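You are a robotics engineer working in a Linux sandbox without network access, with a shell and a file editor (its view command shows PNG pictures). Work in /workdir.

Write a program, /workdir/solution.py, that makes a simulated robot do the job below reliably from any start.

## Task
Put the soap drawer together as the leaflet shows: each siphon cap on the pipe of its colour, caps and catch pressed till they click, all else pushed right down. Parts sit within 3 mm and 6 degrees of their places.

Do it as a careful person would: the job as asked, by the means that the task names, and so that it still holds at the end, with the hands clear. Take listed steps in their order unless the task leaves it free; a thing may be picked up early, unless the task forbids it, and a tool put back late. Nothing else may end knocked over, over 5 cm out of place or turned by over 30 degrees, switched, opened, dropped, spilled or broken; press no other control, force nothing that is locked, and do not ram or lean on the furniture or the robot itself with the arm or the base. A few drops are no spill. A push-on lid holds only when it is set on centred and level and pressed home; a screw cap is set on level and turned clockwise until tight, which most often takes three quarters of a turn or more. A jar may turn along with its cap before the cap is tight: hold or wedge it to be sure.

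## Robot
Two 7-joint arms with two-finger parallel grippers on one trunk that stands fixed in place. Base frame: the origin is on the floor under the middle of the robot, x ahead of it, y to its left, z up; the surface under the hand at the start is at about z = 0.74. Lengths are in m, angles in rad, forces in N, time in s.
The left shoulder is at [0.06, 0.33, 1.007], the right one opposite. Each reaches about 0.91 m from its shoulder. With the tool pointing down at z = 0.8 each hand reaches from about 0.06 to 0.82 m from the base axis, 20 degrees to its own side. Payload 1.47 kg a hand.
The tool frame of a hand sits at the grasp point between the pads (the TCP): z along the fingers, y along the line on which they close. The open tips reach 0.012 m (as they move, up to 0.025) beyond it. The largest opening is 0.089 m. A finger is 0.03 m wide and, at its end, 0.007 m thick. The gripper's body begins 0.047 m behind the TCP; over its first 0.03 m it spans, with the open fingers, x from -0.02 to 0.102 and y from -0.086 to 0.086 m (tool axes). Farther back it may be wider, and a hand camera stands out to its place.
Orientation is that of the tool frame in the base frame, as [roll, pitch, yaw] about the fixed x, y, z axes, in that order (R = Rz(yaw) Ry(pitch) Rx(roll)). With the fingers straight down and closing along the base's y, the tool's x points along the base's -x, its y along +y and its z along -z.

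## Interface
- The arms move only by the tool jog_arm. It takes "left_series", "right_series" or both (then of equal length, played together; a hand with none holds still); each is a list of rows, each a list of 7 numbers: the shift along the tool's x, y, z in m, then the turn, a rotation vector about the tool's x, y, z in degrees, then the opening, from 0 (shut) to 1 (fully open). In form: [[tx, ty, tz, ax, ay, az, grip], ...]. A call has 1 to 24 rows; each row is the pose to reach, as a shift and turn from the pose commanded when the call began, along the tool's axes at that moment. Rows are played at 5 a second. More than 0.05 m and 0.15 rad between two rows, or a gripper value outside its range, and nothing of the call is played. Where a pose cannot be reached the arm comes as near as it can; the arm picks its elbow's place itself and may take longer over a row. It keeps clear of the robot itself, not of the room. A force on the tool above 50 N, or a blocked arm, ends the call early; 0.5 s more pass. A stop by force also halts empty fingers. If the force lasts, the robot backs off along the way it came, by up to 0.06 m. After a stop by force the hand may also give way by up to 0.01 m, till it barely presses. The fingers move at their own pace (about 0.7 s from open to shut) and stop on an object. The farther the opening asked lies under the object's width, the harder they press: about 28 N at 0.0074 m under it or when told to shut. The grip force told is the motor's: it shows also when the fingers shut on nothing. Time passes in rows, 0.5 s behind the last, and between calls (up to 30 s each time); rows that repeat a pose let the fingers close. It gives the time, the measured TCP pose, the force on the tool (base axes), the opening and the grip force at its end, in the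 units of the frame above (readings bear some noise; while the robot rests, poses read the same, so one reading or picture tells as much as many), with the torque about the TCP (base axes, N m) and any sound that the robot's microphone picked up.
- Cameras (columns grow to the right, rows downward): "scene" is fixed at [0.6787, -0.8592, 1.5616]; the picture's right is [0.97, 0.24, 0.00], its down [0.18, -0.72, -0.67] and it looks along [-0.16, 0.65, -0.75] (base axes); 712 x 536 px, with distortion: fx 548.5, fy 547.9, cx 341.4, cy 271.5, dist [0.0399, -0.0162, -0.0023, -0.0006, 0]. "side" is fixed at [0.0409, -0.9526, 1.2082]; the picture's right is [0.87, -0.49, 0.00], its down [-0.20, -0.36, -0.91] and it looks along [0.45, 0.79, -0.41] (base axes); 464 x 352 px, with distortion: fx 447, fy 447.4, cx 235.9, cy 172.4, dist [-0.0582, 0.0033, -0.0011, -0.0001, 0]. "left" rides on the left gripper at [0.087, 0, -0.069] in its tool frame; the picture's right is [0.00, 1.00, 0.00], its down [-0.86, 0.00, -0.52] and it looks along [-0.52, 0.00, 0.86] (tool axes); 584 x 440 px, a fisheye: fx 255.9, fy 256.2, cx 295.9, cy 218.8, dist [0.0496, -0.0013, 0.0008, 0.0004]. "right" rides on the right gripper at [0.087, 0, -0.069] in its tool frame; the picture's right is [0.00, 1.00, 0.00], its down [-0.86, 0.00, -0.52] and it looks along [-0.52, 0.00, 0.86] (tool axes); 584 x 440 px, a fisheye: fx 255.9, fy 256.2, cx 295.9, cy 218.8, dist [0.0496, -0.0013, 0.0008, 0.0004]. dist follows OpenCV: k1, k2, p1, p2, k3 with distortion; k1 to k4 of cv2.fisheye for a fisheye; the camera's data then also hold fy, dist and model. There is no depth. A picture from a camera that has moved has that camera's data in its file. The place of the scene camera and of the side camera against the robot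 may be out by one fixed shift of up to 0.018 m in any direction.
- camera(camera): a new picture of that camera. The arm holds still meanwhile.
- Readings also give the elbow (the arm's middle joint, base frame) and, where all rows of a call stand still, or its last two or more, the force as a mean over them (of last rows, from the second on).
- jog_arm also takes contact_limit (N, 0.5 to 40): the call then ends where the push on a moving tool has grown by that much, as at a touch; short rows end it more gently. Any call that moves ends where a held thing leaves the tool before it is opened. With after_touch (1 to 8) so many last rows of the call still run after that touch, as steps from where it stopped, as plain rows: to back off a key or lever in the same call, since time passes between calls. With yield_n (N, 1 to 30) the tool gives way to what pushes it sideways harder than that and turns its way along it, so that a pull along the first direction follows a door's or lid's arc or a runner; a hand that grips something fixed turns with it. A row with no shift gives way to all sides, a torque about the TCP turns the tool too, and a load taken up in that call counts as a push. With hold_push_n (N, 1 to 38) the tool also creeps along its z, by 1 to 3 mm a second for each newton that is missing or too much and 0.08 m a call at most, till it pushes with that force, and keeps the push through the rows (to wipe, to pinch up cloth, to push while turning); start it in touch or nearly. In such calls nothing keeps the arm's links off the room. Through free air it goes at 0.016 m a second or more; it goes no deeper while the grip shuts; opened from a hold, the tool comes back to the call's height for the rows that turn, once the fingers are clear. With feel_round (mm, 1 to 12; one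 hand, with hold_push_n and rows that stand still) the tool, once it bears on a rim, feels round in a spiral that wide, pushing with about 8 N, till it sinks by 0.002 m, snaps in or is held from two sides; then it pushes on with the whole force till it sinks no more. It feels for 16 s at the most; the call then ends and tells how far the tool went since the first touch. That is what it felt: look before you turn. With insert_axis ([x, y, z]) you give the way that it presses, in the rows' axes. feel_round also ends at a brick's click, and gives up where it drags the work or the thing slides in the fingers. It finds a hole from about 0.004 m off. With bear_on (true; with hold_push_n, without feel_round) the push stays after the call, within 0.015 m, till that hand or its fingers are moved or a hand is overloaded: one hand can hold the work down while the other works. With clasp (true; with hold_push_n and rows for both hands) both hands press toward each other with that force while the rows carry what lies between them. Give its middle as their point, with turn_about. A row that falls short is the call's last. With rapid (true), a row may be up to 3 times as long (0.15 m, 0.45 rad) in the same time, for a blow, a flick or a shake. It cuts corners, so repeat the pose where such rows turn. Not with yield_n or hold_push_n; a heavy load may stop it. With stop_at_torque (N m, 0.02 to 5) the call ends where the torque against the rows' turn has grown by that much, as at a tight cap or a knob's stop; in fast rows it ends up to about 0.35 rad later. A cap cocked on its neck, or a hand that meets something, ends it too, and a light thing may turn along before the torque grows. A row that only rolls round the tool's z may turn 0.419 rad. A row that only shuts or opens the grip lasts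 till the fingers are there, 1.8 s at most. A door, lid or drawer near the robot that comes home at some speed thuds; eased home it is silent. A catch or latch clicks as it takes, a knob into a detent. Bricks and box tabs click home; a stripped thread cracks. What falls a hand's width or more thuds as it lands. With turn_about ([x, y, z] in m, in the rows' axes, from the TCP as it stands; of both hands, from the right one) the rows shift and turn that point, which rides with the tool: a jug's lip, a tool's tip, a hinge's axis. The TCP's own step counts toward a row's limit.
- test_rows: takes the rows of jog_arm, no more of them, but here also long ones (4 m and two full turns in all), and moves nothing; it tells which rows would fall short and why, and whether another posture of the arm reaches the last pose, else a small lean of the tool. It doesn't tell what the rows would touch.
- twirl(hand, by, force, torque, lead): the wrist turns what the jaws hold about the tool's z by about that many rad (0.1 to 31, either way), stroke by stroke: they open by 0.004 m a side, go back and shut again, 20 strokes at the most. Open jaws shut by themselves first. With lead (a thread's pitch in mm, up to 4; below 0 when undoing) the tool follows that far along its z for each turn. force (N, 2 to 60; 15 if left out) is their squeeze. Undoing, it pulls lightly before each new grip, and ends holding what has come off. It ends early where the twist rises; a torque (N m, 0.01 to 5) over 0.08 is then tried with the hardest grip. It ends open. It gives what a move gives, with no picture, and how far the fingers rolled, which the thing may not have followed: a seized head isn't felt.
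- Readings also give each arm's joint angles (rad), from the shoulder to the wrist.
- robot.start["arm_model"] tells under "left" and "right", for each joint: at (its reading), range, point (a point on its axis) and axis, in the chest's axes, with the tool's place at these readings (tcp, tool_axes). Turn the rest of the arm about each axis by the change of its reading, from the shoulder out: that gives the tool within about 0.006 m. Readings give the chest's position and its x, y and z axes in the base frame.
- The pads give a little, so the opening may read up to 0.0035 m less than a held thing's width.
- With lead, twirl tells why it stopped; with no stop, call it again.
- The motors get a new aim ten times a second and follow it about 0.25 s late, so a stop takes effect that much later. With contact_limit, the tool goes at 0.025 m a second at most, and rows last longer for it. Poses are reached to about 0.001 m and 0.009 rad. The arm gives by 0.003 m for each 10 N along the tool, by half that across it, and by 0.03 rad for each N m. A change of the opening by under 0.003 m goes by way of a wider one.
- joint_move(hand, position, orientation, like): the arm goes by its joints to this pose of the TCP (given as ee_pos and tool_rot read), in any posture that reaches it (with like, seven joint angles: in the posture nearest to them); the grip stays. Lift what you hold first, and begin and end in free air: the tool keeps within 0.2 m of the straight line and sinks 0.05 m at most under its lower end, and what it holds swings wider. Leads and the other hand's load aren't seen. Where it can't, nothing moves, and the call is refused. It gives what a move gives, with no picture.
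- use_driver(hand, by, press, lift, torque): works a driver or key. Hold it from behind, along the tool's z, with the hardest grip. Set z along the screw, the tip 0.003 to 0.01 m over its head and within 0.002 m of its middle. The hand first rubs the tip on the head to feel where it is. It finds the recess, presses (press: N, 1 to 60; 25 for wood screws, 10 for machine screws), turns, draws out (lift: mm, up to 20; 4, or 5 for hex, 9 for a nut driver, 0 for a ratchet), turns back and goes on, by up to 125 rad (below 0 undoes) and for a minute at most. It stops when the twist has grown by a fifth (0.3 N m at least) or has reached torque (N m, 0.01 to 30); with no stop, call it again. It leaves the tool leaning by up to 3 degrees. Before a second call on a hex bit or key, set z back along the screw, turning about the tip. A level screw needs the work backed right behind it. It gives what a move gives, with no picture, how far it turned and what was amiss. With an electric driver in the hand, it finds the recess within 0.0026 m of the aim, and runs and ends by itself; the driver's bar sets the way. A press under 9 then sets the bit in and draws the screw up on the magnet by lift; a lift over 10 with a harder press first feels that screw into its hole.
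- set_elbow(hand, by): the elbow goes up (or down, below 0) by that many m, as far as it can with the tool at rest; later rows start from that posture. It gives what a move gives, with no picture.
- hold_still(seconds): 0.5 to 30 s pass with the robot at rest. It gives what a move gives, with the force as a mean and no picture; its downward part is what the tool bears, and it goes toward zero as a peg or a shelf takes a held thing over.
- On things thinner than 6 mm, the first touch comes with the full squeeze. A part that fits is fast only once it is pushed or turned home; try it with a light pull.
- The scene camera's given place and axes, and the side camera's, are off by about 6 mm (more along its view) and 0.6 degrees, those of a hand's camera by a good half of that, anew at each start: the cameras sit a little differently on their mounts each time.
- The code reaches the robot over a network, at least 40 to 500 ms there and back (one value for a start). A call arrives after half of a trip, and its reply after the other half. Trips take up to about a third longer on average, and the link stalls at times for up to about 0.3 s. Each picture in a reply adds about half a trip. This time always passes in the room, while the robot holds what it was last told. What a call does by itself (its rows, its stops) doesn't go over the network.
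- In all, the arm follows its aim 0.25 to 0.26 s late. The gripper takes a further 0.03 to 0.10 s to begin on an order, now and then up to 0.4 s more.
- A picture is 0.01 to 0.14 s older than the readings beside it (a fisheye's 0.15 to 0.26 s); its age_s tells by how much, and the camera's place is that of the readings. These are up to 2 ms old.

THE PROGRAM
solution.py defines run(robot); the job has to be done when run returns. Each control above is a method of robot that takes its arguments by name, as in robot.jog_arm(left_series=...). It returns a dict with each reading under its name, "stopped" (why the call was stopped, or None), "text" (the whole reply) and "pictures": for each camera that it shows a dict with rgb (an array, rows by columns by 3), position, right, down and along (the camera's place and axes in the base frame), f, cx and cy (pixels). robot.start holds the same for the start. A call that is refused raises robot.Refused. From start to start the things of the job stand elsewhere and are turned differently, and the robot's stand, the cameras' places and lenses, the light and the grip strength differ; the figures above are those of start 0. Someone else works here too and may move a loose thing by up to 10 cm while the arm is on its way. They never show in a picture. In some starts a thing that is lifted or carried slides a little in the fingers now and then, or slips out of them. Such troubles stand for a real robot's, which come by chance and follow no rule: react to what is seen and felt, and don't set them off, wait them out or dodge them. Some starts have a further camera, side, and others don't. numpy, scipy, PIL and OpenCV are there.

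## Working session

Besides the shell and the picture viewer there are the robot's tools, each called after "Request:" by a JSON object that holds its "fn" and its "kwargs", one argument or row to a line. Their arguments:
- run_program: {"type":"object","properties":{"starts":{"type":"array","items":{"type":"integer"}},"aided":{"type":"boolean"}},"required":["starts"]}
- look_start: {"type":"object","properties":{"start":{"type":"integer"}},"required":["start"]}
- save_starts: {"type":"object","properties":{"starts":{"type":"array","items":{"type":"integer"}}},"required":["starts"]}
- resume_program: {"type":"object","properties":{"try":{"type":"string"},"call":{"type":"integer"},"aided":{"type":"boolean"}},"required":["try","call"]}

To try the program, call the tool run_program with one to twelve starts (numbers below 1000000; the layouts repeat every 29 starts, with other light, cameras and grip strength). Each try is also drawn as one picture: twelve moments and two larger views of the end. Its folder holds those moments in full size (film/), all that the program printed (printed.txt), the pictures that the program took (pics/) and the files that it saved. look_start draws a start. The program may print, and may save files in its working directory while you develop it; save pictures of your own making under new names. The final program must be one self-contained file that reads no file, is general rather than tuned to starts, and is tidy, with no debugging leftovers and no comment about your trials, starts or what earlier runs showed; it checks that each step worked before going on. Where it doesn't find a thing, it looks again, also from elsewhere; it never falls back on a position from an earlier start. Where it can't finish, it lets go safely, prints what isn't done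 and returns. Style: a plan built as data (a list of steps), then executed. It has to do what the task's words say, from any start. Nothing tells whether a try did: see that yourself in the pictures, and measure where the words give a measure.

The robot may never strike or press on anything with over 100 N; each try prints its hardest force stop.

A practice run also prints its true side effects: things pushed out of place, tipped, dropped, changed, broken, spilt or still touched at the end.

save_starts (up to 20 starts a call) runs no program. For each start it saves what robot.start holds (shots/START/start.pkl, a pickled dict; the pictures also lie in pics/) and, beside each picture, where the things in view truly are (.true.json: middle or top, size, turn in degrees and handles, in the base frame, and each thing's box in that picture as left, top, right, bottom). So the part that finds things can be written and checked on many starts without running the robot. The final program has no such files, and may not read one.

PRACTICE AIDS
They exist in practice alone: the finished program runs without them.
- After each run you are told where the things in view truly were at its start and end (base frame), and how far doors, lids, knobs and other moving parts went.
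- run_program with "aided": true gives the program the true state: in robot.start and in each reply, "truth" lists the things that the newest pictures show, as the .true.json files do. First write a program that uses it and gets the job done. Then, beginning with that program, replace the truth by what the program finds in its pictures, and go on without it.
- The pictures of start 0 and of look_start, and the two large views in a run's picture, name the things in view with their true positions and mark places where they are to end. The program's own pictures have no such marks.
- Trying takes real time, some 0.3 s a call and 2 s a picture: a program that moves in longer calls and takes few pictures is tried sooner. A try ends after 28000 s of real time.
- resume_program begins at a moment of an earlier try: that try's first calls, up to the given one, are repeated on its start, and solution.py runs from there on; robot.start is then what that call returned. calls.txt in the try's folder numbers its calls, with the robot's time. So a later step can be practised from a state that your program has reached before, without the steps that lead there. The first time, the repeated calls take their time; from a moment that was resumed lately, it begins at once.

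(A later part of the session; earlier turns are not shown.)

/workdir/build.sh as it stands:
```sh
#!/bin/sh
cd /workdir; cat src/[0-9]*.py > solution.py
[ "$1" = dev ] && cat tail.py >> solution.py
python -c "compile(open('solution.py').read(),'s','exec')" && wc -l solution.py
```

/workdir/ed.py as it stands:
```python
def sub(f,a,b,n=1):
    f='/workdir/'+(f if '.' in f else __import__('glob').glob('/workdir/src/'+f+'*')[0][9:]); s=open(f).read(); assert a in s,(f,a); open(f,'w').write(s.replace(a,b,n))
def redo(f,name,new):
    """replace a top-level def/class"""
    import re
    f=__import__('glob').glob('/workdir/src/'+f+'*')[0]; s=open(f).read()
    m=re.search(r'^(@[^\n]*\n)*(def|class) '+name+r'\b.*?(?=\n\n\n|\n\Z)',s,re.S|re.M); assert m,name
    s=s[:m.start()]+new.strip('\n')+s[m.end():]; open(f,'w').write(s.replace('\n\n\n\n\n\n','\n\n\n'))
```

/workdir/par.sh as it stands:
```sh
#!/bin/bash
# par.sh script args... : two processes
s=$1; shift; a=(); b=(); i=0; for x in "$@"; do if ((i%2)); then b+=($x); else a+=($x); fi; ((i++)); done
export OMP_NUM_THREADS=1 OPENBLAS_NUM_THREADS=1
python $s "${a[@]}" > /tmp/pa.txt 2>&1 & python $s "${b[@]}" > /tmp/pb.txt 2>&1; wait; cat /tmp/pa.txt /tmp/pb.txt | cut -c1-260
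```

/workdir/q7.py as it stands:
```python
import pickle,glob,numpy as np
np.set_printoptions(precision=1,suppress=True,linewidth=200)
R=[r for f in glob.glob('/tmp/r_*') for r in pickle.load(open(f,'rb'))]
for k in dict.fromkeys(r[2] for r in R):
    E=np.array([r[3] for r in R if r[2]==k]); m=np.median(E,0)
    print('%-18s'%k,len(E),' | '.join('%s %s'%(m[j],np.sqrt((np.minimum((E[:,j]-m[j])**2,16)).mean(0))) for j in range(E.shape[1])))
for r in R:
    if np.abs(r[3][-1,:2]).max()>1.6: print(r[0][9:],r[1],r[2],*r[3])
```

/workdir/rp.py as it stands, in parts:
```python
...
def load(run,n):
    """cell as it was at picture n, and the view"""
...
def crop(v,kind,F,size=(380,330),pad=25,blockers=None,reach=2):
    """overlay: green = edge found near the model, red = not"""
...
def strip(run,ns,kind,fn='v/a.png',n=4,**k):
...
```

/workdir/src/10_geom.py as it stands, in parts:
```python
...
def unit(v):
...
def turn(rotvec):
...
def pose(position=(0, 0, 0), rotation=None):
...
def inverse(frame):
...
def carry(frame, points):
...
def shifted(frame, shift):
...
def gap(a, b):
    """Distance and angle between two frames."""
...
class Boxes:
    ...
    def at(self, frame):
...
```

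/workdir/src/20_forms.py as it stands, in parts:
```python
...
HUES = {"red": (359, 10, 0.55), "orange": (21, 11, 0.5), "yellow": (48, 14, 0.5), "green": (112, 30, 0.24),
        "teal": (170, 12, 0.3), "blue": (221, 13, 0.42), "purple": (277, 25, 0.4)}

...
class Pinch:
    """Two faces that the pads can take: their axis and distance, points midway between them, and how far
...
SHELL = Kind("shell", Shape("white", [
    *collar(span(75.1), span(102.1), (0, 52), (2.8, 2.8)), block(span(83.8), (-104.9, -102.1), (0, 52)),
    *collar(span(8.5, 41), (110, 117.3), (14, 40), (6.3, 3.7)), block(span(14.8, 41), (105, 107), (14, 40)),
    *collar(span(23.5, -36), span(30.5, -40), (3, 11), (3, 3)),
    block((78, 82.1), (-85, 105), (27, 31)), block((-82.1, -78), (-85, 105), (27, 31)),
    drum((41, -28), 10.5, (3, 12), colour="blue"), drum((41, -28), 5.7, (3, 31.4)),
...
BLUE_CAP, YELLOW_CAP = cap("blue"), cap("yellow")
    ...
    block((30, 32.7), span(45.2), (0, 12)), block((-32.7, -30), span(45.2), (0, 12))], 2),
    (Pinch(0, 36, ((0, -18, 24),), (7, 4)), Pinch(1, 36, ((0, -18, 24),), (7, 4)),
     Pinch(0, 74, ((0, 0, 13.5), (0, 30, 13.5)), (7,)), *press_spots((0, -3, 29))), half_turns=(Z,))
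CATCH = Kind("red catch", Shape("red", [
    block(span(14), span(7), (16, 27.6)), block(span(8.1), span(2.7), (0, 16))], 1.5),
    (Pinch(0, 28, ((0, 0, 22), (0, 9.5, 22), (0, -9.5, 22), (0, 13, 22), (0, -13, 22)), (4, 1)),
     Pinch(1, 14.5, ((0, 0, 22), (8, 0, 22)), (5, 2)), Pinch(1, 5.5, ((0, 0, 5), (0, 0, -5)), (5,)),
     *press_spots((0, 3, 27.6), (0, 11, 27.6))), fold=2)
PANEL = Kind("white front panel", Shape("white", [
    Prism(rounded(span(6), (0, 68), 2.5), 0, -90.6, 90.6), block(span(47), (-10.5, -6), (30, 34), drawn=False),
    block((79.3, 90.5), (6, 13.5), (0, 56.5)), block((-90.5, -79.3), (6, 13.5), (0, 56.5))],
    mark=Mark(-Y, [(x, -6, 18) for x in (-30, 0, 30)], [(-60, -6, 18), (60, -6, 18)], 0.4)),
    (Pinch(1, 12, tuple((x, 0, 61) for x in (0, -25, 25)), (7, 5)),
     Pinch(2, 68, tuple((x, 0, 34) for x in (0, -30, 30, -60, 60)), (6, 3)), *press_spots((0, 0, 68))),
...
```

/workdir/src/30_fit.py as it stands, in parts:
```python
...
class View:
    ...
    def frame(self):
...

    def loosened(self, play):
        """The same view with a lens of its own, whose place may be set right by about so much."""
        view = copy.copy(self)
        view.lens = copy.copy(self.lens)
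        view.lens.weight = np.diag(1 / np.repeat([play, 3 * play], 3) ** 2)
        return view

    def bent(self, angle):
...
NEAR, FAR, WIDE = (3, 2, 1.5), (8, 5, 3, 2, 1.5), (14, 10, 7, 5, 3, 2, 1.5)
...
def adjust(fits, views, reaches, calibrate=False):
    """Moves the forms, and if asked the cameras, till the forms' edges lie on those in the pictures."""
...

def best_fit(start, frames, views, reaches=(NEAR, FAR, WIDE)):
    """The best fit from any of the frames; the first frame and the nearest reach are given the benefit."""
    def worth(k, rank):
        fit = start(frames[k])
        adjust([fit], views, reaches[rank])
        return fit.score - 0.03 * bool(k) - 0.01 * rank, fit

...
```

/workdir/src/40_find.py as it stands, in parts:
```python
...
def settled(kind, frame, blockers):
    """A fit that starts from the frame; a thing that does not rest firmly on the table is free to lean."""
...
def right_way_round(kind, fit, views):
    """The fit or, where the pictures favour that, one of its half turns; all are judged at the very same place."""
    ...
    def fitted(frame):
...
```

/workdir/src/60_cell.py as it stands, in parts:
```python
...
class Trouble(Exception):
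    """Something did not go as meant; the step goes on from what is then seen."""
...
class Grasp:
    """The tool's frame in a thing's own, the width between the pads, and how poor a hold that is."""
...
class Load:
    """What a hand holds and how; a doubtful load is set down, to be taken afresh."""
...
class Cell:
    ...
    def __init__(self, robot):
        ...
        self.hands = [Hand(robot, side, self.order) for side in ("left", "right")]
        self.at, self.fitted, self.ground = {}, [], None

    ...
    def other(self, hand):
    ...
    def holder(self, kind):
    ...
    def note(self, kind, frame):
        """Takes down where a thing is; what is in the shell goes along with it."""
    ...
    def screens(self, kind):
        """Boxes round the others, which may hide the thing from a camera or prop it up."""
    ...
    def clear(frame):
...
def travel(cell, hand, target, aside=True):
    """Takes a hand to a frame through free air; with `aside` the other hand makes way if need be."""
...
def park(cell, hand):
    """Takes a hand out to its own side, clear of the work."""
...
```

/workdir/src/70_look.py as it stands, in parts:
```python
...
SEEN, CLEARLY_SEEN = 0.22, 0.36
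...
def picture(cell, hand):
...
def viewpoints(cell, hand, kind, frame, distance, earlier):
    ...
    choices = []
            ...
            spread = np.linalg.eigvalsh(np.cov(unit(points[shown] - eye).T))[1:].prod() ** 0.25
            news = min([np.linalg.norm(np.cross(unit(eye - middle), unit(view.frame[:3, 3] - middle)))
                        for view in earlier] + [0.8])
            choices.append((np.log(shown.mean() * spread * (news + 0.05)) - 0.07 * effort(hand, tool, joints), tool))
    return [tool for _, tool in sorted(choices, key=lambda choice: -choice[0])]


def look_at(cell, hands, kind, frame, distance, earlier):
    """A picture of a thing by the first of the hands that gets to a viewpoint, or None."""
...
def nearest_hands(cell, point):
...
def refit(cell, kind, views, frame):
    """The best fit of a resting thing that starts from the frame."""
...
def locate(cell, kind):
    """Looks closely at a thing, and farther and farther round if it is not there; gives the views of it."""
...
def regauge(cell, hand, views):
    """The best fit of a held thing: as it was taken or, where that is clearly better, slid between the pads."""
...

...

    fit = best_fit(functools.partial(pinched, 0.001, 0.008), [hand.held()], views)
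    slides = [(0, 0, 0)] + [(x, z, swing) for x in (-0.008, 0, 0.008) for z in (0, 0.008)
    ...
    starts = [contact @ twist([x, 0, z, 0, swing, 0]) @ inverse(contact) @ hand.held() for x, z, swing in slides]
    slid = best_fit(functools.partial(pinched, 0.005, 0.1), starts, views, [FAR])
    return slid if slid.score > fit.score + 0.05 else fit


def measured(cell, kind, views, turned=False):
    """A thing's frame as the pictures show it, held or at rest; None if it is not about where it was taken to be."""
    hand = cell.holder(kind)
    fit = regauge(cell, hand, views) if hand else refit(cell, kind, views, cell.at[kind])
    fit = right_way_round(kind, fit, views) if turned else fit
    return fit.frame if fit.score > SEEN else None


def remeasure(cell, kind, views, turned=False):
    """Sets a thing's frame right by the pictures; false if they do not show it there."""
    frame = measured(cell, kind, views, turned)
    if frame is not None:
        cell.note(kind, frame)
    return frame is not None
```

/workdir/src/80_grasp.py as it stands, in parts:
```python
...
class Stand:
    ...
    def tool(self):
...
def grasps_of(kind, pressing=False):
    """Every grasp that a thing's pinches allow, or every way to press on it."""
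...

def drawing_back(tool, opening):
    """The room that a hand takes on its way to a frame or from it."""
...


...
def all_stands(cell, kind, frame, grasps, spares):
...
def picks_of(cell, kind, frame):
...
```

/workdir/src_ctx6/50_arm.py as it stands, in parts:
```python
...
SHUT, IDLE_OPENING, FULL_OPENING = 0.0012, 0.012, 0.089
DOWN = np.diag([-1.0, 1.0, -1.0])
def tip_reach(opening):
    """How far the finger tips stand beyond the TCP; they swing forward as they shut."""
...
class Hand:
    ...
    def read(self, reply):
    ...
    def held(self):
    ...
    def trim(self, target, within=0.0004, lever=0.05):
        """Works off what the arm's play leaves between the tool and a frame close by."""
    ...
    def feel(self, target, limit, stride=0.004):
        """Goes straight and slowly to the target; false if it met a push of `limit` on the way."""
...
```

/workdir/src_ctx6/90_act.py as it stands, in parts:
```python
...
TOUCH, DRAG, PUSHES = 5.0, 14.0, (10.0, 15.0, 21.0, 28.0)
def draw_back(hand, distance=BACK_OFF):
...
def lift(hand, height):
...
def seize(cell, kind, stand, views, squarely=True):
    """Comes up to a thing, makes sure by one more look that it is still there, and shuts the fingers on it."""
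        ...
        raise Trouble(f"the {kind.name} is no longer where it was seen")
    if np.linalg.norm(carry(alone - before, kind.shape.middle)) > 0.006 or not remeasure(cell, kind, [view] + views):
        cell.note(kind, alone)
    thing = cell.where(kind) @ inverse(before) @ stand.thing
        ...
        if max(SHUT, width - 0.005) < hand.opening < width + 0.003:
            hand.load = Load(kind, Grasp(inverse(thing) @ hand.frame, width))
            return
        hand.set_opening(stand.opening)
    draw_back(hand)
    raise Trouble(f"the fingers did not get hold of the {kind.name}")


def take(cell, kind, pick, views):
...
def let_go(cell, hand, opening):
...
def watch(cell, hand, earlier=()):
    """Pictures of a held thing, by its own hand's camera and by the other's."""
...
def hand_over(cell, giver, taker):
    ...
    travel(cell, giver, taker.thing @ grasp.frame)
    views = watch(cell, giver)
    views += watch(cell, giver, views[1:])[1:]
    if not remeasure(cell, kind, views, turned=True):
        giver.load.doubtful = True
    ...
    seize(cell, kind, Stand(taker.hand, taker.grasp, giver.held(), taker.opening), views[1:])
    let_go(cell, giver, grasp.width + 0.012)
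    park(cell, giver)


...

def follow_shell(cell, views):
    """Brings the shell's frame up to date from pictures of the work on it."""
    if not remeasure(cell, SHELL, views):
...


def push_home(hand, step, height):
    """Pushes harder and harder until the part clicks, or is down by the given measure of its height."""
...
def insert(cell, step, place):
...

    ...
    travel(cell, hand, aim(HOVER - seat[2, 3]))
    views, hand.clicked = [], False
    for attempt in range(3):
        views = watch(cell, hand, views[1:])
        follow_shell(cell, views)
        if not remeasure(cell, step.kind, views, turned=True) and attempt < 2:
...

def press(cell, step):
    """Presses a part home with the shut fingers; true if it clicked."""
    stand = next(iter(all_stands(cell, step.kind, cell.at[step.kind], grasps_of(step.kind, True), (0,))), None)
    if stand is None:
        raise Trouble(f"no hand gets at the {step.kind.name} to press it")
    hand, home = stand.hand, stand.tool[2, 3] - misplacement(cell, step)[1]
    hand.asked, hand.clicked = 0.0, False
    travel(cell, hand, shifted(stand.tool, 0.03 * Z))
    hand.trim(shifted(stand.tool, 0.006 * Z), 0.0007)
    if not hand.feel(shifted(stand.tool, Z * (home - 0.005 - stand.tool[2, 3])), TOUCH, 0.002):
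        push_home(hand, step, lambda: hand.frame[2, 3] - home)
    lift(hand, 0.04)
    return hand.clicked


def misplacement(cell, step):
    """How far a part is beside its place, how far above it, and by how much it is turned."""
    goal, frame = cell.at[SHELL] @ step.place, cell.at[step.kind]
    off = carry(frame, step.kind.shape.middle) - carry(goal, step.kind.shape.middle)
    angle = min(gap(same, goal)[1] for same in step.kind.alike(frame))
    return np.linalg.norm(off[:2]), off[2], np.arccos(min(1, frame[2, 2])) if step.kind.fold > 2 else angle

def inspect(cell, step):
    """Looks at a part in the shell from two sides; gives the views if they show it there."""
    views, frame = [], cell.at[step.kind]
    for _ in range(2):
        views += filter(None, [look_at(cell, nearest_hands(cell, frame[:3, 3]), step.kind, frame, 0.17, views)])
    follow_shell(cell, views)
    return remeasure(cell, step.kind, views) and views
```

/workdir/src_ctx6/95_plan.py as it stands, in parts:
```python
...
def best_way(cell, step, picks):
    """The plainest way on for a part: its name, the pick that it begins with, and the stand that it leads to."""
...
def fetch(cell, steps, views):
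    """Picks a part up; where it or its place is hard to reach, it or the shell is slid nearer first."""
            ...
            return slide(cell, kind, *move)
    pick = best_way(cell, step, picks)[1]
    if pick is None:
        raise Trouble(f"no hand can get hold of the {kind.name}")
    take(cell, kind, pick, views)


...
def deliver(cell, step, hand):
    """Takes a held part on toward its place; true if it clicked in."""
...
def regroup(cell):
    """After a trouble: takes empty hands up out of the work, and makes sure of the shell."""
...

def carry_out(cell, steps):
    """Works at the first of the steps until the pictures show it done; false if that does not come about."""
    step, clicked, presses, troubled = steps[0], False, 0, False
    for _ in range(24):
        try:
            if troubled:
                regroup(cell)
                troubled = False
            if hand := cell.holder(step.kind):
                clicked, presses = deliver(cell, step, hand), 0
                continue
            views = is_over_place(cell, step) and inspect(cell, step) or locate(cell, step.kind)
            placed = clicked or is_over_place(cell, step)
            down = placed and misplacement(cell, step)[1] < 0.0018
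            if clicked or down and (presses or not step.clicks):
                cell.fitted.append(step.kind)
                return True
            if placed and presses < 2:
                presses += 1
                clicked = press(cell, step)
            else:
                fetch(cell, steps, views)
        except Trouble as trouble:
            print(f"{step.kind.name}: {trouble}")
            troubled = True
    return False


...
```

View /workdir/v/a.png

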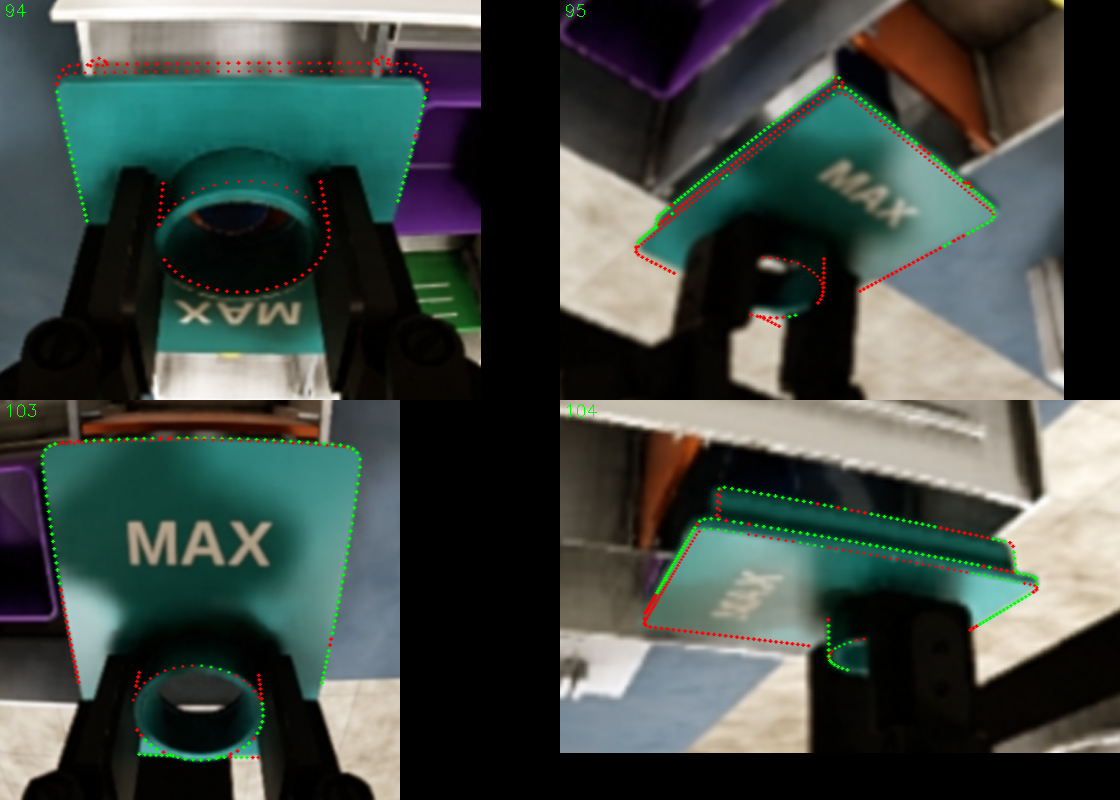

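```bash
cd /workdir && python3 - <<'E'
exec(open('ed.py').read())
sub('30','''    def loosened(self, play):
        """The same view with a lens of its own, whose place may be set right by about so much."""
        view = copy.copy(self)
        view.lens = copy.copy(self.lens)
        view.lens.weight = np.diag(1 / np.repeat([play, 3 * play], 3) ** 2)
        return view
''','''    def loosened(self, steady):
        """The same view with a lens of its own, which may shift by the arm's play; the steady lens hardly may."""
        view, play = copy.copy(self), 0.0003 if self.lens is steady else 0.001
        view.lens = copy.copy(self.lens)
        view.lens.weight = np.diag(1 / np.repeat([play, 3 * play], 3) ** 2)
        return view
''')
sub('30','''def best_fit(start, frames, views, reaches=(NEAR, FAR, WIDE)):''','''def best_fit(start, frames, views, reaches=(NEAR, FAR, WIDE), steady=None):''')
sub('30','''        adjust([fit], views, reaches[rank])
        return fit.score''','''        adjust([fit], [view.loosened(steady) for view in views], reaches[rank], calibrate=True)
        return fit.score''')
sub('70','''[hand.held()], views)''','''[hand.held()], views, steady=hand.lens)''')
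sub('70','''starts, views, [FAR])''','''starts, views, [FAR], hand.lens)''')
sub('20','"teal": (170, 12, 0.3)','"teal": (168, 14, 0.22)')
E
./build.sh; cat > q6.py <<'E'
exec(open('/workdir/rp.py').read())
import re
for run in sys.argv[1:]:
    pairs=re.findall(r'refit shell ([lr])(\d+),([lr])(\d+).*\n.*gauge',open(glob.glob(f'runs/{run}/log.txt')[0]).read()); R=[]
    for a,i,b,j in pairs[:16]:
        c,v2=load(run,int(j)); _,v1=load(run,int(i)); V=[v1,v2]; h=c.hands[a=='r']; v1.lens=h.lens
        if not h.load: continue
        kind=h.load.kind
        if kind not in c.truth or SHELL not in c.truth: continue
        remeasure(c,SHELL,V); fit=regauge(c,h,V)
        if fit.score<SEEN: continue
        err=lambda S,F: 1000*c.at[SHELL][:3,:3].T@((carry(F,kind.shape.middle)-c.truth[kind]['centre'])-(carry(S,SHELL.shape.middle)-c.truth[SHELL]['centre']))
        E=[err(c.at[SHELL],fit.frame)]
        for reach in ((5,3,2,1.5),FAR):
            f=copy.copy(fit); s=settled(SHELL,c.at[SHELL],c.screens(SHELL))
            adjust([s,f],[v.loosened(h.lens) for v in V],reach,calibrate=True); E.append(err(s.frame,f.frame))
        R.append((run,i,kind.name,np.array(E),np.round([fit.score,f.score,s.score],2).tolist()))
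    pickle.dump(R,open('/tmp/r_%s.pkl'%run,'wb'))
E
sed -i 's/r\[2\],\*r\[3\])/r[2],*r[3],r[4])/' q7.py; rm -f /tmp/r_*; time ./par.sh q6.py $(cd runs; ls -d 014_* | grep -v 170) 012_start123 012_start134 012_start137 012_start141; python3 q7.py
```

```text
2099 solution.py
blue cap           19 [ 0.2 -0.2 -0.9] [1.6 0.7 1.5] | [ 0.1 -0.1 -1. ] [1.4 0.8 1.3] | [ 0.1 -0.1 -0.9] [1.2 0.7 1.3]
yellow cap         15 [-0.1 -0.2 -0.9] [0.8 0.8 1. ] | [-0.  -0.4 -1.1] [0.6 0.7 0.6] | [-0.  -0.4 -1.1] [0.5 0.7 0.6]
long grey divider  14 [-0.2  1.6 -0. ] [0.5 1.1 0.6] | [-0.3  0.5 -0.1] [0.6 0.7 0.6] | [-0.3  0.5 -0.1] [0.6 0.7 0.6]
orange divider     14 [-0.2  0.3 -0.1] [0.7 0.6 1. ] | [0.3 0.2 0.1] [0.7 0.7 0.5] | [0.3 0.2 0.1] [0.8 0.7 0.5]
green gate         17 [-0.2  0.3 -0.5] [1.5 0.6 1. ] | [ 0.1  0.5 -0.2] [1.1 0.5 0.7] | [ 0.1  0.5 -0.2] [1.1 0.5 0.7]
black sieve        16 [-0.5  0.2  0.4] [1.  0.5 1.2] | [-0.2  0.1  0.1] [0.8 0.4 0.4] | [-0.2  0.2  0.2] [0.8 0.4 0.4]
purple cup         14 [-0.2 -0.5  0.2] [1.3 0.7 0.6] | [-0.4 -0.3  0.6] [1.  0.7 0.4] | [-0.4 -0.6  0.6] [1.  0.7 0.5]
teal cover         24 [ 0.5 -0.4  0.1] [0.6 1.8 0.7] | [-0.1 -0.5  0.1] [0.6 1.1 0.4] | [-0.1 -0.5  0.1] [0.6 1.1 0.3]
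red catch          16 [ 0.4  0.6 -0.5] [0.9 0.7 1. ] | [ 0.5  0.7 -0.5] [0.9 0.4 0.6] | [ 0.4  0.6 -0.5] [0.9 0.4 0.6]
white front panel  18 [-0.2 -0.7 -0. ] [1.5 0.6 0.7] | [-0.4 -1.   0.1] [1.3 0.8 0.6] | [-0.4 -1.1  0.2] [1.3 0.9 0.6]
141 62 green gate [ 4.6  0.5 -2.1] [ 3.1  0.8 -1.9] [ 3.1  0.8 -1.9] [0.62, 0.62, 0.61]
141 64 green gate [ 3.5  1.1 -1.9] [ 2.7  1.  -1.7] [ 2.7  1.1 -1.7] [0.62, 0.58, 0.63]
150 19 blue cap [1.6 0.5 0.2] [1.6 0.1 0.2] [1.6 0.1 0.1] [0.38, 0.39, 0.49]
162 101 white front panel [ 2.1 -1.  -0.1] [ 1.5 -1.9  0.4] [ 1.5 -1.9  0.4] [0.5, 0.5, 0.65]
157 68 long grey divider [-1.   2.1  0.9] [-1.6  1.   0.5] [-1.6  1.   0.5] [0.53, 0.53, 0.66]
157 101 purple cup [-2.6 -1.1 -0.1] [-1.8 -0.9  0.8] [-1.8 -0.9  0.9] [0.57, 0.59, 0.69]
157 116 teal cover [ 0.7 -3.3  0.1] [-0.3 -1.7  0.1] [-0.3 -1.7  0.1] [0.58, 0.56, 0.57]
157 125 teal cover [ 0.6 -3.4 -0.5] [-0.7 -1.7  0.3] [-0.7 -1.7  0.3] [0.57, 0.5, 0.64]
157 148 teal cover [ 1.  -2.8 -0.4] [ 0.3 -1.7 -0.5] [ 0.3 -1.7 -0.5] [0.54, 0.54, 0.62]
152 19 blue cap [-5.  -2.5 -6.4] [-4.8 -2.7 -7.7] [-3.2 -2.1 -5.5] [0.35, 0.36, 0.46]
152 46 long grey divider [ 0.8  2.5 -0.7] [ 0.6  1.7 -0.7] [ 0.6  1.7 -0.7] [0.48, 0.48, 0.62]
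137 96 white front panel [-2.1 -0.5  0.2] [-2.5 -1.1  0.7] [-2.5 -1.1  0.7] [0.53, 0.5, 0.65]
137 98 white front panel [-2.8 -1.1  1.3] [-2.8 -1.4  1.4] [-2.8 -1.6  1.4] [0.5, 0.49, 0.62]
137 100 white front panel [-2.2 -1.2  0.2] [-1.9 -1.5  0.8] [-1.9 -1.5  0.8] [0.51, 0.48, 0.62]
137 102 white front panel [-2.1 -1.4  0.5] [-2.  -1.4  0.4] [-2.  -1.4  0.5] [0.53, 0.52, 0.62]
137 104 white front panel [-2.4 -2.   0.7] [-2.3 -2.2  0.9] [-2.2 -2.1  0.9] [0.54, 0.52, 0.63]
147 109 white front panel [ 0.4 -0.5 -0.8] [-0.1 -1.9 -0.4] [-0.  -1.7 -0.2] [0.56, 0.56, 0.55]
173 19 blue cap [ 4.5  0.3 -4.4] [ 3.2 -0.2 -3.9] [ 3.1 -0.2 -3.9] [0.53, 0.46, 0.63]
173 103 teal cover [ 0.7 -3.4  0.4] [ 0.5 -2.7  0.3] [ 0.4 -2.7  0.3] [0.61, 0.56, 0.57]
173 112 teal cover [ 0.6 -3.2  0.7] [-0.4 -2.8  0.5] [-0.4 -2.8  0.5] [0.61, 0.6, 0.62]
173 127 white front panel [ 0.1 -1.1  0.4] [-0.4 -1.8  1.4] [-0.4 -1.8  1.4] [0.75, 0.7, 0.59]
148 82 purple cup [-1.6  0.2 -0.8] [-1.7  0.3 -0.8] [-1.7  0.3 -0.8] [0.59, 0.54, 0.72]
real	1m44.283s
user	3m24.146s
sys	0m0.687s
```

```bash
cd /workdir && cat > q1.py <<'E'
exec(open('/workdir/rp.py').read())
ims=[]
for run,i in (('014_start173',19),('014_start152',19),('014_start166',19)):
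    c,v2=load(run,i+1); _,v1=load(run,i); V=[v1,v2]; K=BLUE_CAP; h=c.holder(K); v1.lens=h.lens
    remeasure(c,SHELL,V); f=regauge(c,h,V); print(f.score,c.truth[K],carry(f.frame,K.shape.middle),carry(h.held(),K.shape.middle),f.frame[:3,2],h.held()[:3,2])
    for F in (h.held(),f.frame):
      for v in V: ims.append(crop(v,K,F,size=(330,300),blockers=c.screens(K)))
sheet(ims,4,'v/a.png',['prior own','prior obs','fit own','fit obs']*3)
E
python q1.py
```

```text
0.5345709297903609 {'name': 'blue siphon cap', 'centre': [0.617, -0.046, 0.818], 'size': [0.024, 0.024, 0.032], 'yaw': -45.0, 'tilt': 0, 'foot_top_z': [0.802, 0.834]} [ 0.616 -0.051  0.814] [ 0.617 -0.046  0.82 ] [-0.007 -0.185  0.983] [-0.     0.001  1.   ]
0.3517323302800811 {'name': 'blue siphon cap', 'centre': [0.544, -0.105, 0.819], 'size': [0.024, 0.024, 0.032], 'yaw': -91.0, 'tilt': 0, 'foot_top_z': [0.803, 0.835]} [ 0.542 -0.101  0.813] [ 0.544 -0.105  0.819] [-0.102  0.179  0.979] [0.002 0.003 1.   ]
0.3260107692332934 {'name': 'blue siphon cap', 'centre': [0.661, 0.019, 0.821], 'size': [0.024, 0.024, 0.032], 'yaw': -44.0, 'tilt': 0, 'foot_top_z': [0.805, 0.838]} [0.662 0.019 0.821] [0.662 0.02  0.821] [ 0.001 -0.004  1.   ] [-0.    -0.004  1.   ]
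```

View /workdir/v/a.png

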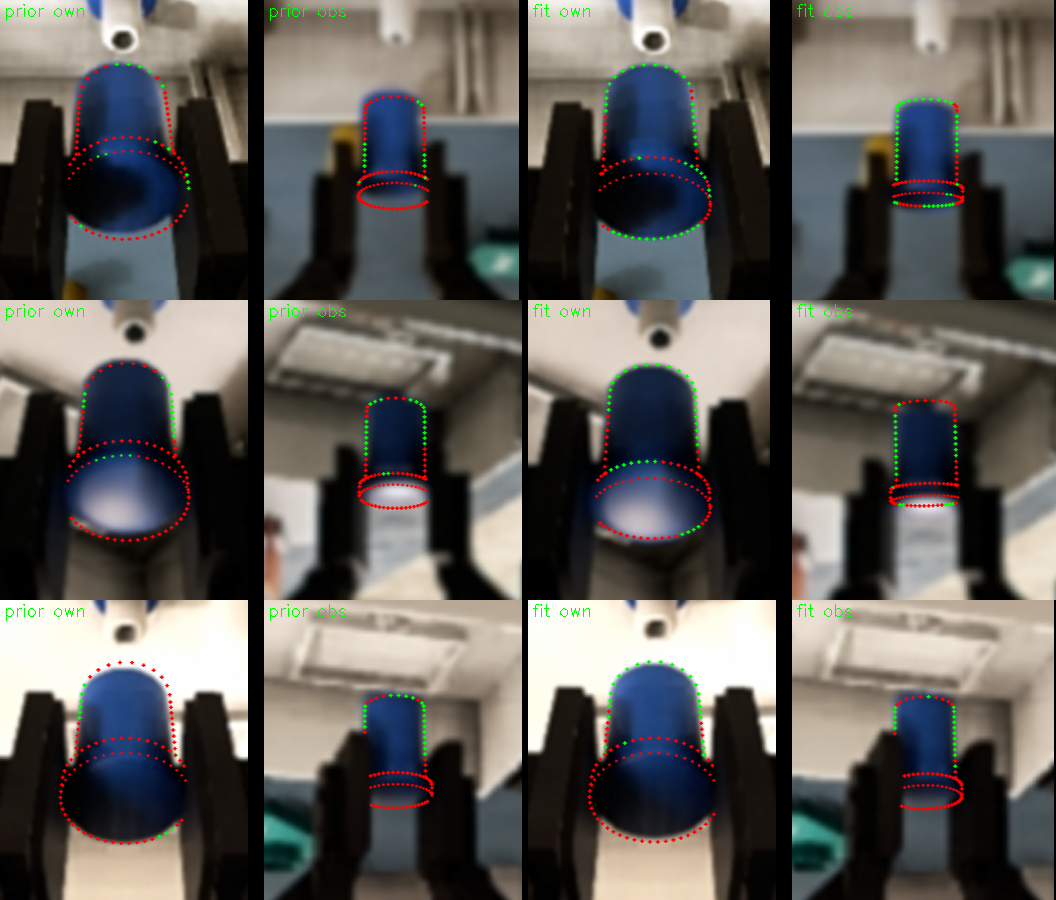

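```bash
cd /workdir && python3 - <<'E'
exec(open('ed.py').read())
sub('70','''    return slid if slid.score > fit.score + 0.05 else fit
''','''    return slid if slid.score > fit.score + 0.03 + min(0.12, 0.5 * gap(slid.frame, fit.frame)[1]) else fit
''')
sub('70','''            news = min([np.linalg.norm(np.cross(unit(eye - middle), unit(view.frame[:3, 3] - middle)))
                        for view in earlier] + [0.8])
''','''            sight = unit(eye - middle)
            news = min([np.linalg.norm(np.cross(sight, unit(view.frame[:3, 3] - middle))) for view in earlier]
                       + [0.8, 0.3 + abs(sight @ other.frame[:3, 1]) if cell.holder(kind) else 1])
''')
redo('70','measured','''def measured(cell, kind, views, turned=False):
    """The fit of a thing, held or at rest; None if the pictures do not show it about where it was taken to be."""
    hand = cell.holder(kind)
    fit = regauge(cell, hand, views) if hand else refit(cell, kind, views, cell.at[kind])
    fit = right_way_round(kind, fit, views) if turned else fit
    return fit if fit.score > SEEN else None
''')
redo('70','remeasure','''def remeasure(cell, kind, views, turned=False):
    """Sets a thing's frame right by the pictures; false if they do not show it there."""
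    fit = measured(cell, kind, views, turned)
    if fit:
        cell.note(kind, fit.frame)
    return bool(fit)


def relate(cell, kind, views):
    """Sets a part's frame and the shell's right against each other; false if the pictures do not show the part."""
    if not remeasure(cell, SHELL, views):
        locate(cell, SHELL)
        raise Trouble("the shell had to be found again")
    hand = cell.holder(kind)
    part, shell = measured(cell, kind, views, turned=bool(hand)), settled(SHELL, cell.at[SHELL], cell.screens(SHELL))
    if part:
        adjust([shell, part], [view.loosened(hand and hand.lens) for view in views], FAR[1:], calibrate=True)
        cell.note(SHELL, shell.frame)
        cell.note(kind, part.frame)
    return bool(part)
''')
sub('90','''    if np.linalg.norm(carry(alone - before, kind.shape.middle)) > 0.006 or not remeasure(cell, kind, [view] + views):
        cell.note(kind, alone)''','''    moved = np.linalg.norm(carry(alone.frame - before, kind.shape.middle)) > 0.006
    if moved or not remeasure(cell, kind, [view] + views):
        cell.note(kind, alone.frame)''')
redo('90','follow_shell','')
sub('90','''        follow_shell(cell, views)
        if not remeasure(cell, step.kind, views, turned=True) and attempt < 2:''','''        if not relate(cell, step.kind, views) and attempt < 2:''')
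redo('90','inspect','''def inspect(cell, step):
    """Looks at a part in the shell from two sides, and at the shell; gives the views if they show the part there."""
    views, hands = [], nearest_hands(cell, cell.at[step.kind][:3, 3])
    for kind, distance in ((step.kind, 0.17), (step.kind, 0.17), (SHELL, 0.22))[:3 if step.kind is PANEL else 2]:
        views += filter(None, [look_at(cell, hands, kind, cell.at[kind], distance, views)])
    return relate(cell, step.kind, views) and views
''')
E
grep -n "def relate" -B3 -A3 src/70_look.py | head; sed -n 60,75p src/90_act.py
```

```text
186-    return bool(fit)
187-
188-
189:def relate(cell, kind, views):
190-    """Sets a part's frame and the shell's right against each other; false if the pictures do not show the part."""
191-    if not remeasure(cell, SHELL, views):
192-        locate(cell, SHELL)
    travel(cell, hand, shifted(place.tool, 0.04 * Z))
    hand.feel(shifted(place.tool, -0.006 * Z), TOUCH / 2, 0.002)
    let_go(cell, hand, max(place.opening, hand.opening + 0.004))


def watch(cell, hand, earlier=()):
    """Pictures of a held thing, by its own hand's camera and by the other's."""
    own = picture(cell, hand)
    other = look_at(cell, [cell.other(hand)], hand.load.kind, hand.held(), 0.2, [own, *earlier])
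    return [own] + [other] * bool(other)


def hand_over(cell, giver, taker):
    """Passes a thing on in the air, once the pictures show that it is held as was thought."""
    kind, grasp = giver.load.kind, giver.load.grasp
    travel(cell, giver, taker.thing @ grasp.frame)
```

```bash
cd /workdir && python3 - <<'E'
exec(open('ed.py').read())
redo('90','press','''def press(cell, step):
    """Presses a part home with the shut fingers; true if it clicked or was felt to be right down."""
    goal, above = cell.at[SHELL] @ step.place, max(0.0, misplacement(cell, step)[1])
    stand = next(iter(all_stands(cell, step.kind, goal, grasps_of(step.kind, True), (0,))), None)
    if stand is None:
        raise Trouble(f"no hand gets at the {step.kind.name} to press it")
    hand = stand.hand
    hand.asked, hand.clicked = 0.0, False

    def height():
        return hand.frame[2, 3] - stand.tool[2, 3]

    travel(cell, hand, shifted(stand.tool, (above + 0.03) * Z))
    hand.trim(shifted(stand.tool, (above + 0.008) * Z), 0.0007)
    if not hand.feel(shifted(stand.tool, -0.005 * Z), TOUCH, 0.002):
        push_home(hand, step, height)
    down = abs(height()) < 0.0013
    lift(hand, 0.04)
    return hand.clicked or down
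''')
redo('90','watch','''def watch(cell, hand):
    """Pictures of a held thing, by its own hand's camera and, each time from somewhere new, by the other's."""
    own = picture(cell, hand)
    other = look_at(cell, [cell.other(hand)], hand.load.kind, hand.held(), 0.2, [own, *cell.watched[-2:]])
    cell.watched += [other] * bool(other)
    return [own] + [other] * bool(other)
''')
sub('90','''    views = watch(cell, giver)
    views += watch(cell, giver, views[1:])[1:]
''','''    views = watch(cell, giver) + watch(cell, giver)[1:]
''')
sub('90','''    views, hand.clicked = [], False
    for attempt in range(3):
        views = watch(cell, hand, views[1:])
        if not relate(cell, step.kind, views) and attempt < 2:''','''    hand.clicked = False
    for attempt in range(3):
        if not relate(cell, step.kind, watch(cell, hand)) and attempt < 2:''')
sub('90','''    let_go(cell, giver, grasp.width + 0.012)
    park(cell, giver)''','''    let_go(cell, giver, grasp.width + 0.012)
    park(cell, giver)
    cell.watched.clear()''')
sub('60','''self.at, self.fitted, self.ground = {}, [], None''','''self.at, self.fitted, self.watched, self.ground = {}, [], [], None''')
sub('20','''(Pinch(0, 36, ((0, -18, 24),), (7, 4)), Pinch(1, 36, ((0, -18, 24),), (7, 4)),''','''(Pinch(1, 36, ((0, -18, 24),), (7, 4)), Pinch(0, 36, ((0, -18, 24),), (7, 4)),''')
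redo('95','carry_out','''def carry_out(cell, steps):
    """Works at the first of the steps until it is seen, heard or felt to be done; false if that does not come about."""
    step, home, presses, troubled = steps[0], False, 0, False
    cell.watched.clear()
    for _ in range(30):
        try:
            if troubled:
                regroup(cell)
                troubled = False
            if hand := cell.holder(step.kind):
                home, presses = deliver(cell, step, hand), 0
                continue
            views = is_over_place(cell, step) and inspect(cell, step) or locate(cell, step.kind)
            placed = is_over_place(cell, step)
            if home or placed and misplacement(cell, step)[1] < 0.0018 and (presses or not step.clicks):
                cell.fitted.append(step.kind)
                return True
            if placed and presses < 1 + step.clicks:
                presses += 1
                home = press(cell, step)
            else:
                fetch(cell, steps, views)
        except Trouble as trouble:
            print(f"{step.kind.name}: {trouble}")
            troubled = True
    return False
''')
E
./build.sh; cat mock.py | head -70
```

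```text
2112 solution.py
# planner-only mock over the saved layouts
exec(open('/workdir/fd.py').read())
import sys
class G:
    grid=plane_grid(WORK_AREA,TABLE,0.005)
    def __init__(s,back): s.back=back; s.back_row=Boxes.spanning([[(back,1.3),(-0.25,0.3),(TABLE-0.01,TABLE+0.27)],[(1.0,1.3),(-0.7,0.7),(TABLE-0.01,TABLE+0.27)]])
    def margin(s,p): return np.minimum(np.minimum(p[...,0]-0.27,s.back-p[...,0]),0.6-np.abs(p[...,1]))
def layout(s,variant=0):
    d={}
    for f in glob.glob(f'/workdir/shots/{s}/pics/*.true.json'):
        for t in json.load(open(f))['things']: d[t['name']]=t
    class R: start=pickle.load(open(f'/workdir/shots/{s}/start.pkl','rb'))
    cell=Cell(R)
    for n,k in NAMES.items():
        if n not in d: continue
        t=d[n]; yaw=np.radians(t['yaw']+90*(k in (ORANGE,GREEN))); sg=1 if variant%2 else -1
        Rm=turn(yaw*Z)@turn(sg*np.radians(t['tilt'])*Y)
        if k is DIVIDER and t['tilt']>60: Rm=turn(yaw*Z)@turn(sg*np.pi/2*Y); t['centre'][2]=max(t['centre'][2],0.7475)
        F=pose(t['centre']-Rm@k.shape.middle,Rm)
        if t['tilt']==0 and F[2,3]<TABLE+0.002: F[2,3]=TABLE
        cell.at[k]=F
    back=max(carry(F,k.shape.corners)[:,0].max() for k,F in cell.at.items() if abs(F[1,3])<0.3)+0.09
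    cell.ground=G(back); return cell
def show(st): return '%s w%.0f t%.0f c%.2f'%(st.hand.side[0],st.grasp.width*1000,np.degrees(np.arccos(min(1,-st.tool[2,2]))),st.cost)
if __name__=='__main__':
  for s in map(int,sys.argv[1:]):
    cell=layout(s,s); out=[]; t0=time.time()
    def locate(c,k): return []
    def take(c,k,p,v): p.hand.frame=p.tool; p.hand.load=Load(k,p.grasp); p.hand.opening=p.grasp.width; cur.append('pick '+show(p))
    def slide(c,k,p,t): d=(t-p.tool)[:3,3]; cur.append('SLIDE %s %s %s'%(k.name[-5:],show(p),np.round(d[:2]*100,1))); c.note(k,shifted(c.at[k],d))
    def put_down(c,p): cur.append('PUT '+show(p)+str(np.round(p.thing[:2,3],2))); c.note(p.hand.load.kind,p.thing); p.hand.load=None
    def hand_over(c,g,t): cur.append('HAND '+show(t)); t.hand.load=Load(g.load.kind,t.grasp); t.hand.frame=t.tool; g.load=None
    def insert(c,st,p): cur.append('in '+show(p)); c.note(st.kind,p.thing); p.hand.load=None; return True
    for k,step in enumerate(PLAN):
        cur=[]; ok=False
        if step.kind not in cell.at: out.append(step.kind.name+' unseen'); cell.at[step.kind]=cell.at[SHELL]@step.place; cell.fitted.append(step.kind); continue
        try:
            for _ in range(8):
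                h=cell.holder(step.kind)
                if h:
                    if deliver(cell,step,h): ok=True; break
                else: fetch(cell,PLAN[k:],[])
        except Trouble as e: cur.append('FAIL '+str(e))
        for h in cell.hands: h.load=None
        cell.at[step.kind]=cell.at[SHELL]@step.place; cell.fitted.append(step.kind)
        tot=sum(float(c.split(' c')[1][:4]) for c in cur if ' c' in c and 'FAIL' not in c and 'SLIDE' not in c)
        if not ok or len(cur)>2+(step.kind is DIVIDER) or tot>1.0 or len(sys.argv)<4: out.append(step.kind.name.split()[-1 if step.kind not in (ORANGE,) else 0]+': '+', '.join(cur)+('' if ok else ' !!!'))
    print(s,'%.0fs'%(time.time()-t0),' | '.join(out),flush=True)
```

```bash
cd /workdir && python3 - <<'E'
exec(open('ed.py').read())
sub('80','''def drawing_back(tool, opening):''','''def rough_grasps_of(kind, frame):
    """Grasps from above on whatever of a thing comes between the pads; they do for getting it out of a corner."""
    points, grasps = carry(frame, np.r_[kind.shape.points, kind.shape.filling]), []
    for heading, lean, aside, depth in itertools.product(
            np.arange(24) * np.pi / 12, (0, 0.2, -0.2), (0, 0.008, -0.008, 0.014, -0.014), (0.02, 0.012, 0.006)):
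        rotation = turn(heading * Z) @ turn(lean * Y) @ DOWN
        local = points @ rotation
        along = local[:, 0].mean() + aside
        beside = local[np.abs(local[:, 0] - along) < 0.015]
        if len(beside) > 20:
            tip = min(beside[:, 2].min() + depth, beside[:, 2].max() - 0.001)
            pinched = beside[beside[:, 2] <= tip, 1]
            if len(pinched) > 20 and 0.002 < (width := np.ptp(pinched)) < FULL_OPENING - 0.005:
                middle = (pinched.min() + pinched.max()) / 2
                tool = pose(rotation @ (along, middle, tip - tip_reach(width)), rotation)
                grasps.append(Grasp(inverse(frame) @ tool, width, 20 * abs(aside) + 10 * width - 20 * depth))
    return grasps


def drawing_back(tool, opening):''')
sub('95','''    pick = best_way(cell, step, picks)[1]
    if pick is None:
        raise Trouble(f"no hand can get hold of the {kind.name}")
    take(cell, kind, pick, views)
''','''    if pick := best_way(cell, step, picks)[1]:
        return take(cell, kind, pick, views)
    rough = all_stands(cell, kind, cell.at[kind], rough_grasps_of(kind, cell.at[kind]), (0.012, 0.006, 0.003))
    if not rough:
        raise Trouble(f"no hand can get hold of the {kind.name}")
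    return take(cell, kind, rough[0], views, squarely=False)
''')
redo('90','take','''def take(cell, kind, pick, views, squarely=True):
    seize(cell, kind, pick, views, squarely)
    lift(pick.hand, 0.04)
''')
sub('90','''hand.load = Load(kind, Grasp(inverse(thing) @ hand.frame, width))''','''hand.load = Load(kind, Grasp(inverse(thing) @ hand.frame, width), doubtful=not squarely)''')
sub('90','''    draw_back(hand)
    raise Trouble(f"the fingers did not''','''    draw_back(hand)
    stand.grasp.cost += 0.5
    raise Trouble(f"the fingers did not''')
E
./build.sh; cat > q1.py <<'E'
exec(open('/workdir/rp.py').read())
c,v=load('014_start166',105); K=CATCH; F=c.at[K]
print(c.truth.get(K),carry(F,K.shape.middle),F[2,:3]); print(len(picks_of(c,K,F)))
t=time.time(); G=rough_grasps_of(K,F); R=all_stands(c,K,F,G,(0.012,0.006,0.003)); print(len(G),len(R),time.time()-t)
for s in R[:5]: print(s.hand.side,s.grasp.width,s.opening,s.cost,(inverse(c.at[SHELL])@s.tool)[:3].round(3).tolist())
print((inverse(c.at[SHELL])@F).round(3))
strip('014_start166',(104,105),K,size=(500,420),pad=70)
E
python q1.py
```

```text
2134 solution.py
{'name': 'red release catch', 'centre': [0.605, 0.053, 0.751], 'size': [0.028, 0.015, 0.028], 'yaw': -73.0, 'tilt': 90, 'foot_top_z': [0.744, 0.759]} [0.606 0.054 0.749] [0.006 1.    0.018]
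0
1080 0 4.737864017486572
[[-0.868  0.014 -0.497  0.064]
 [-0.497 -0.013  0.868  0.026]
 [ 0.006  1.     0.018  0.009]
 [ 0.     0.     0.     1.   ]]
```

View /workdir/v/a.png

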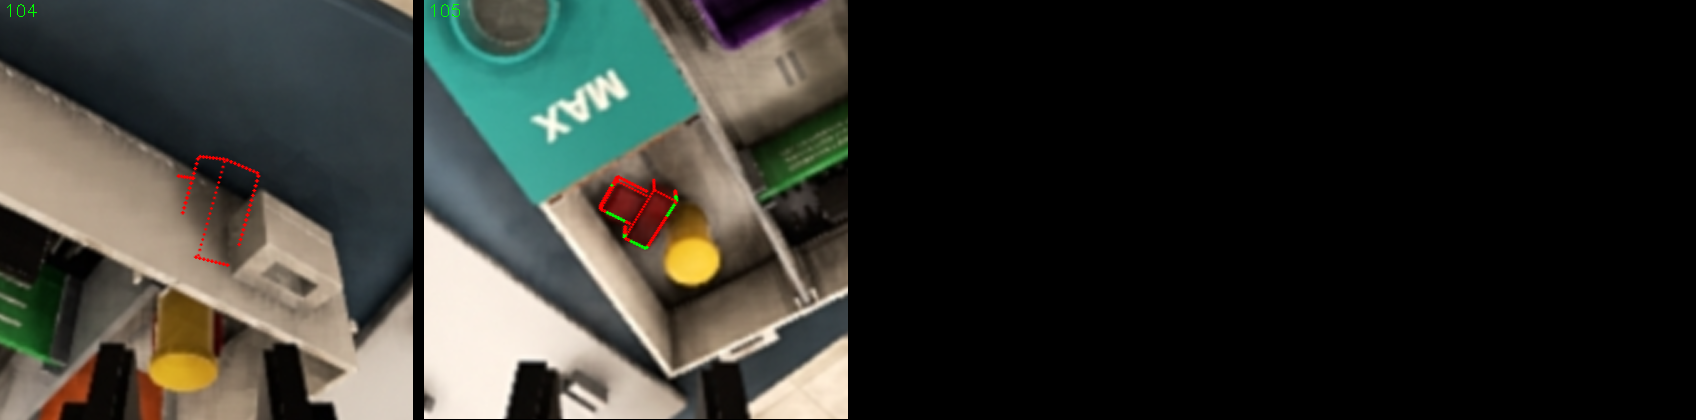

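```bash
cd /workdir && for d in runs/011_start95 runs/012_start127 runs/014_start157 runs/014_start166 runs/009_start95; do echo == $d; grep -B7 -E "left the tool|slipped" $d/log.txt | grep -E "seize|opening|insert|left the tool|hand_over|PRINT|put_down" | cut -c1-150 | head -24; done; grep -l -E "left the tool|slipped" runs/*/log.txt
```

```text
== runs/011_start95
 224   352   seize orange divider [l w3 o19 t1 c0.00]
 232   368    opening 0.0 -> 2.7 F [-0.3 -0.5  0.3]
 233   370   insert orange divider [l w3 o10 t0 c0.29]
 238   380    ~ jog_arm stopped in row 11 (left hand): the held thing left the tool; the commanded pose is now the measured one {}
 238   380   PRINT orange divider: the orange divider slipped out of the fingers
== runs/012_start127
 285   514   seize green gate [l w3 o19 t0 c0.00]
 295   530    opening 0.0 -> 2.9 F [0.  0.1 0.5]
 296   532   insert green gate [l w3 o17 t0 c0.12]
 298   534    ~ jog_arm stopped in row 1 (left hand): the held thing left the tool; the commanded pose is now the measured one {}
 304   545   PRINT green gate: the green gate slipped out of the fingers
 367   657   seize black sieve [r w5 o21 t0 c0.00]
 377   674    opening 0.0 -> 4.2 F [-0.2 -0.2 -0.8]
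 378   676   insert black sieve [r w5 o12 t0 c0.06]
 380   678    ~ jog_arm stopped in row 6 (right hand): the held thing left the tool; the commanded pose is now the measured one {}
 380   678   PRINT black sieve: the black sieve slipped out of the fingers
 488   857    opening 0.0 -> 59.8 F [ 0.9  0.1 -0.7]
 489   859   insert purple cup [r w60 o74 t0 c0.00]
 497   878   PRINT purple cup: the purple cup slipped out of the fingers
== runs/014_start157
 235   366   seize long grey divider [l w48 o64 t4 c0.57]
 245   379    ~ jog_arm stopped in row 2 (left hand): the held thing left the tool; the commanded pose is now the measured one {}
 366   568   seize orange divider [l w3 o19 t11 c0.22]
 375   587    opening 0.0 -> 2.6 F [ 0.3 -0.7  0.1]
 376   588   PRINT orange divider: the orange divider slipped out of the fingers
 378   591     ~ jog_arm stopped in row 1 (left hand): the held thing left the tool; the commanded pose is now the measured one {}
== runs/014_start166
 517  1098    seize red catch [r w28 o44 t62 c0.00]
 525  1117     opening 0.0 -> 27.9 F [ 0.5 -0.2 -0.3]
 526  1118    opening 26.5 -> 26.0 F [ 0.  -0.1 -0.1]
 529  1126   insert red catch [r w28 o42 t36 c0.79]
 532  1133    ~ jog_arm stopped in row 6 (right hand): the held thing left the tool; the commanded pose is now the measured one {}
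 532  1133   PRINT red catch: the red catch slipped out of the fingers
== runs/009_start95
runs/011_start95/log.txt
runs/012_start127/log.txt
runs/014_start157/log.txt
runs/014_start166/log.txt
```

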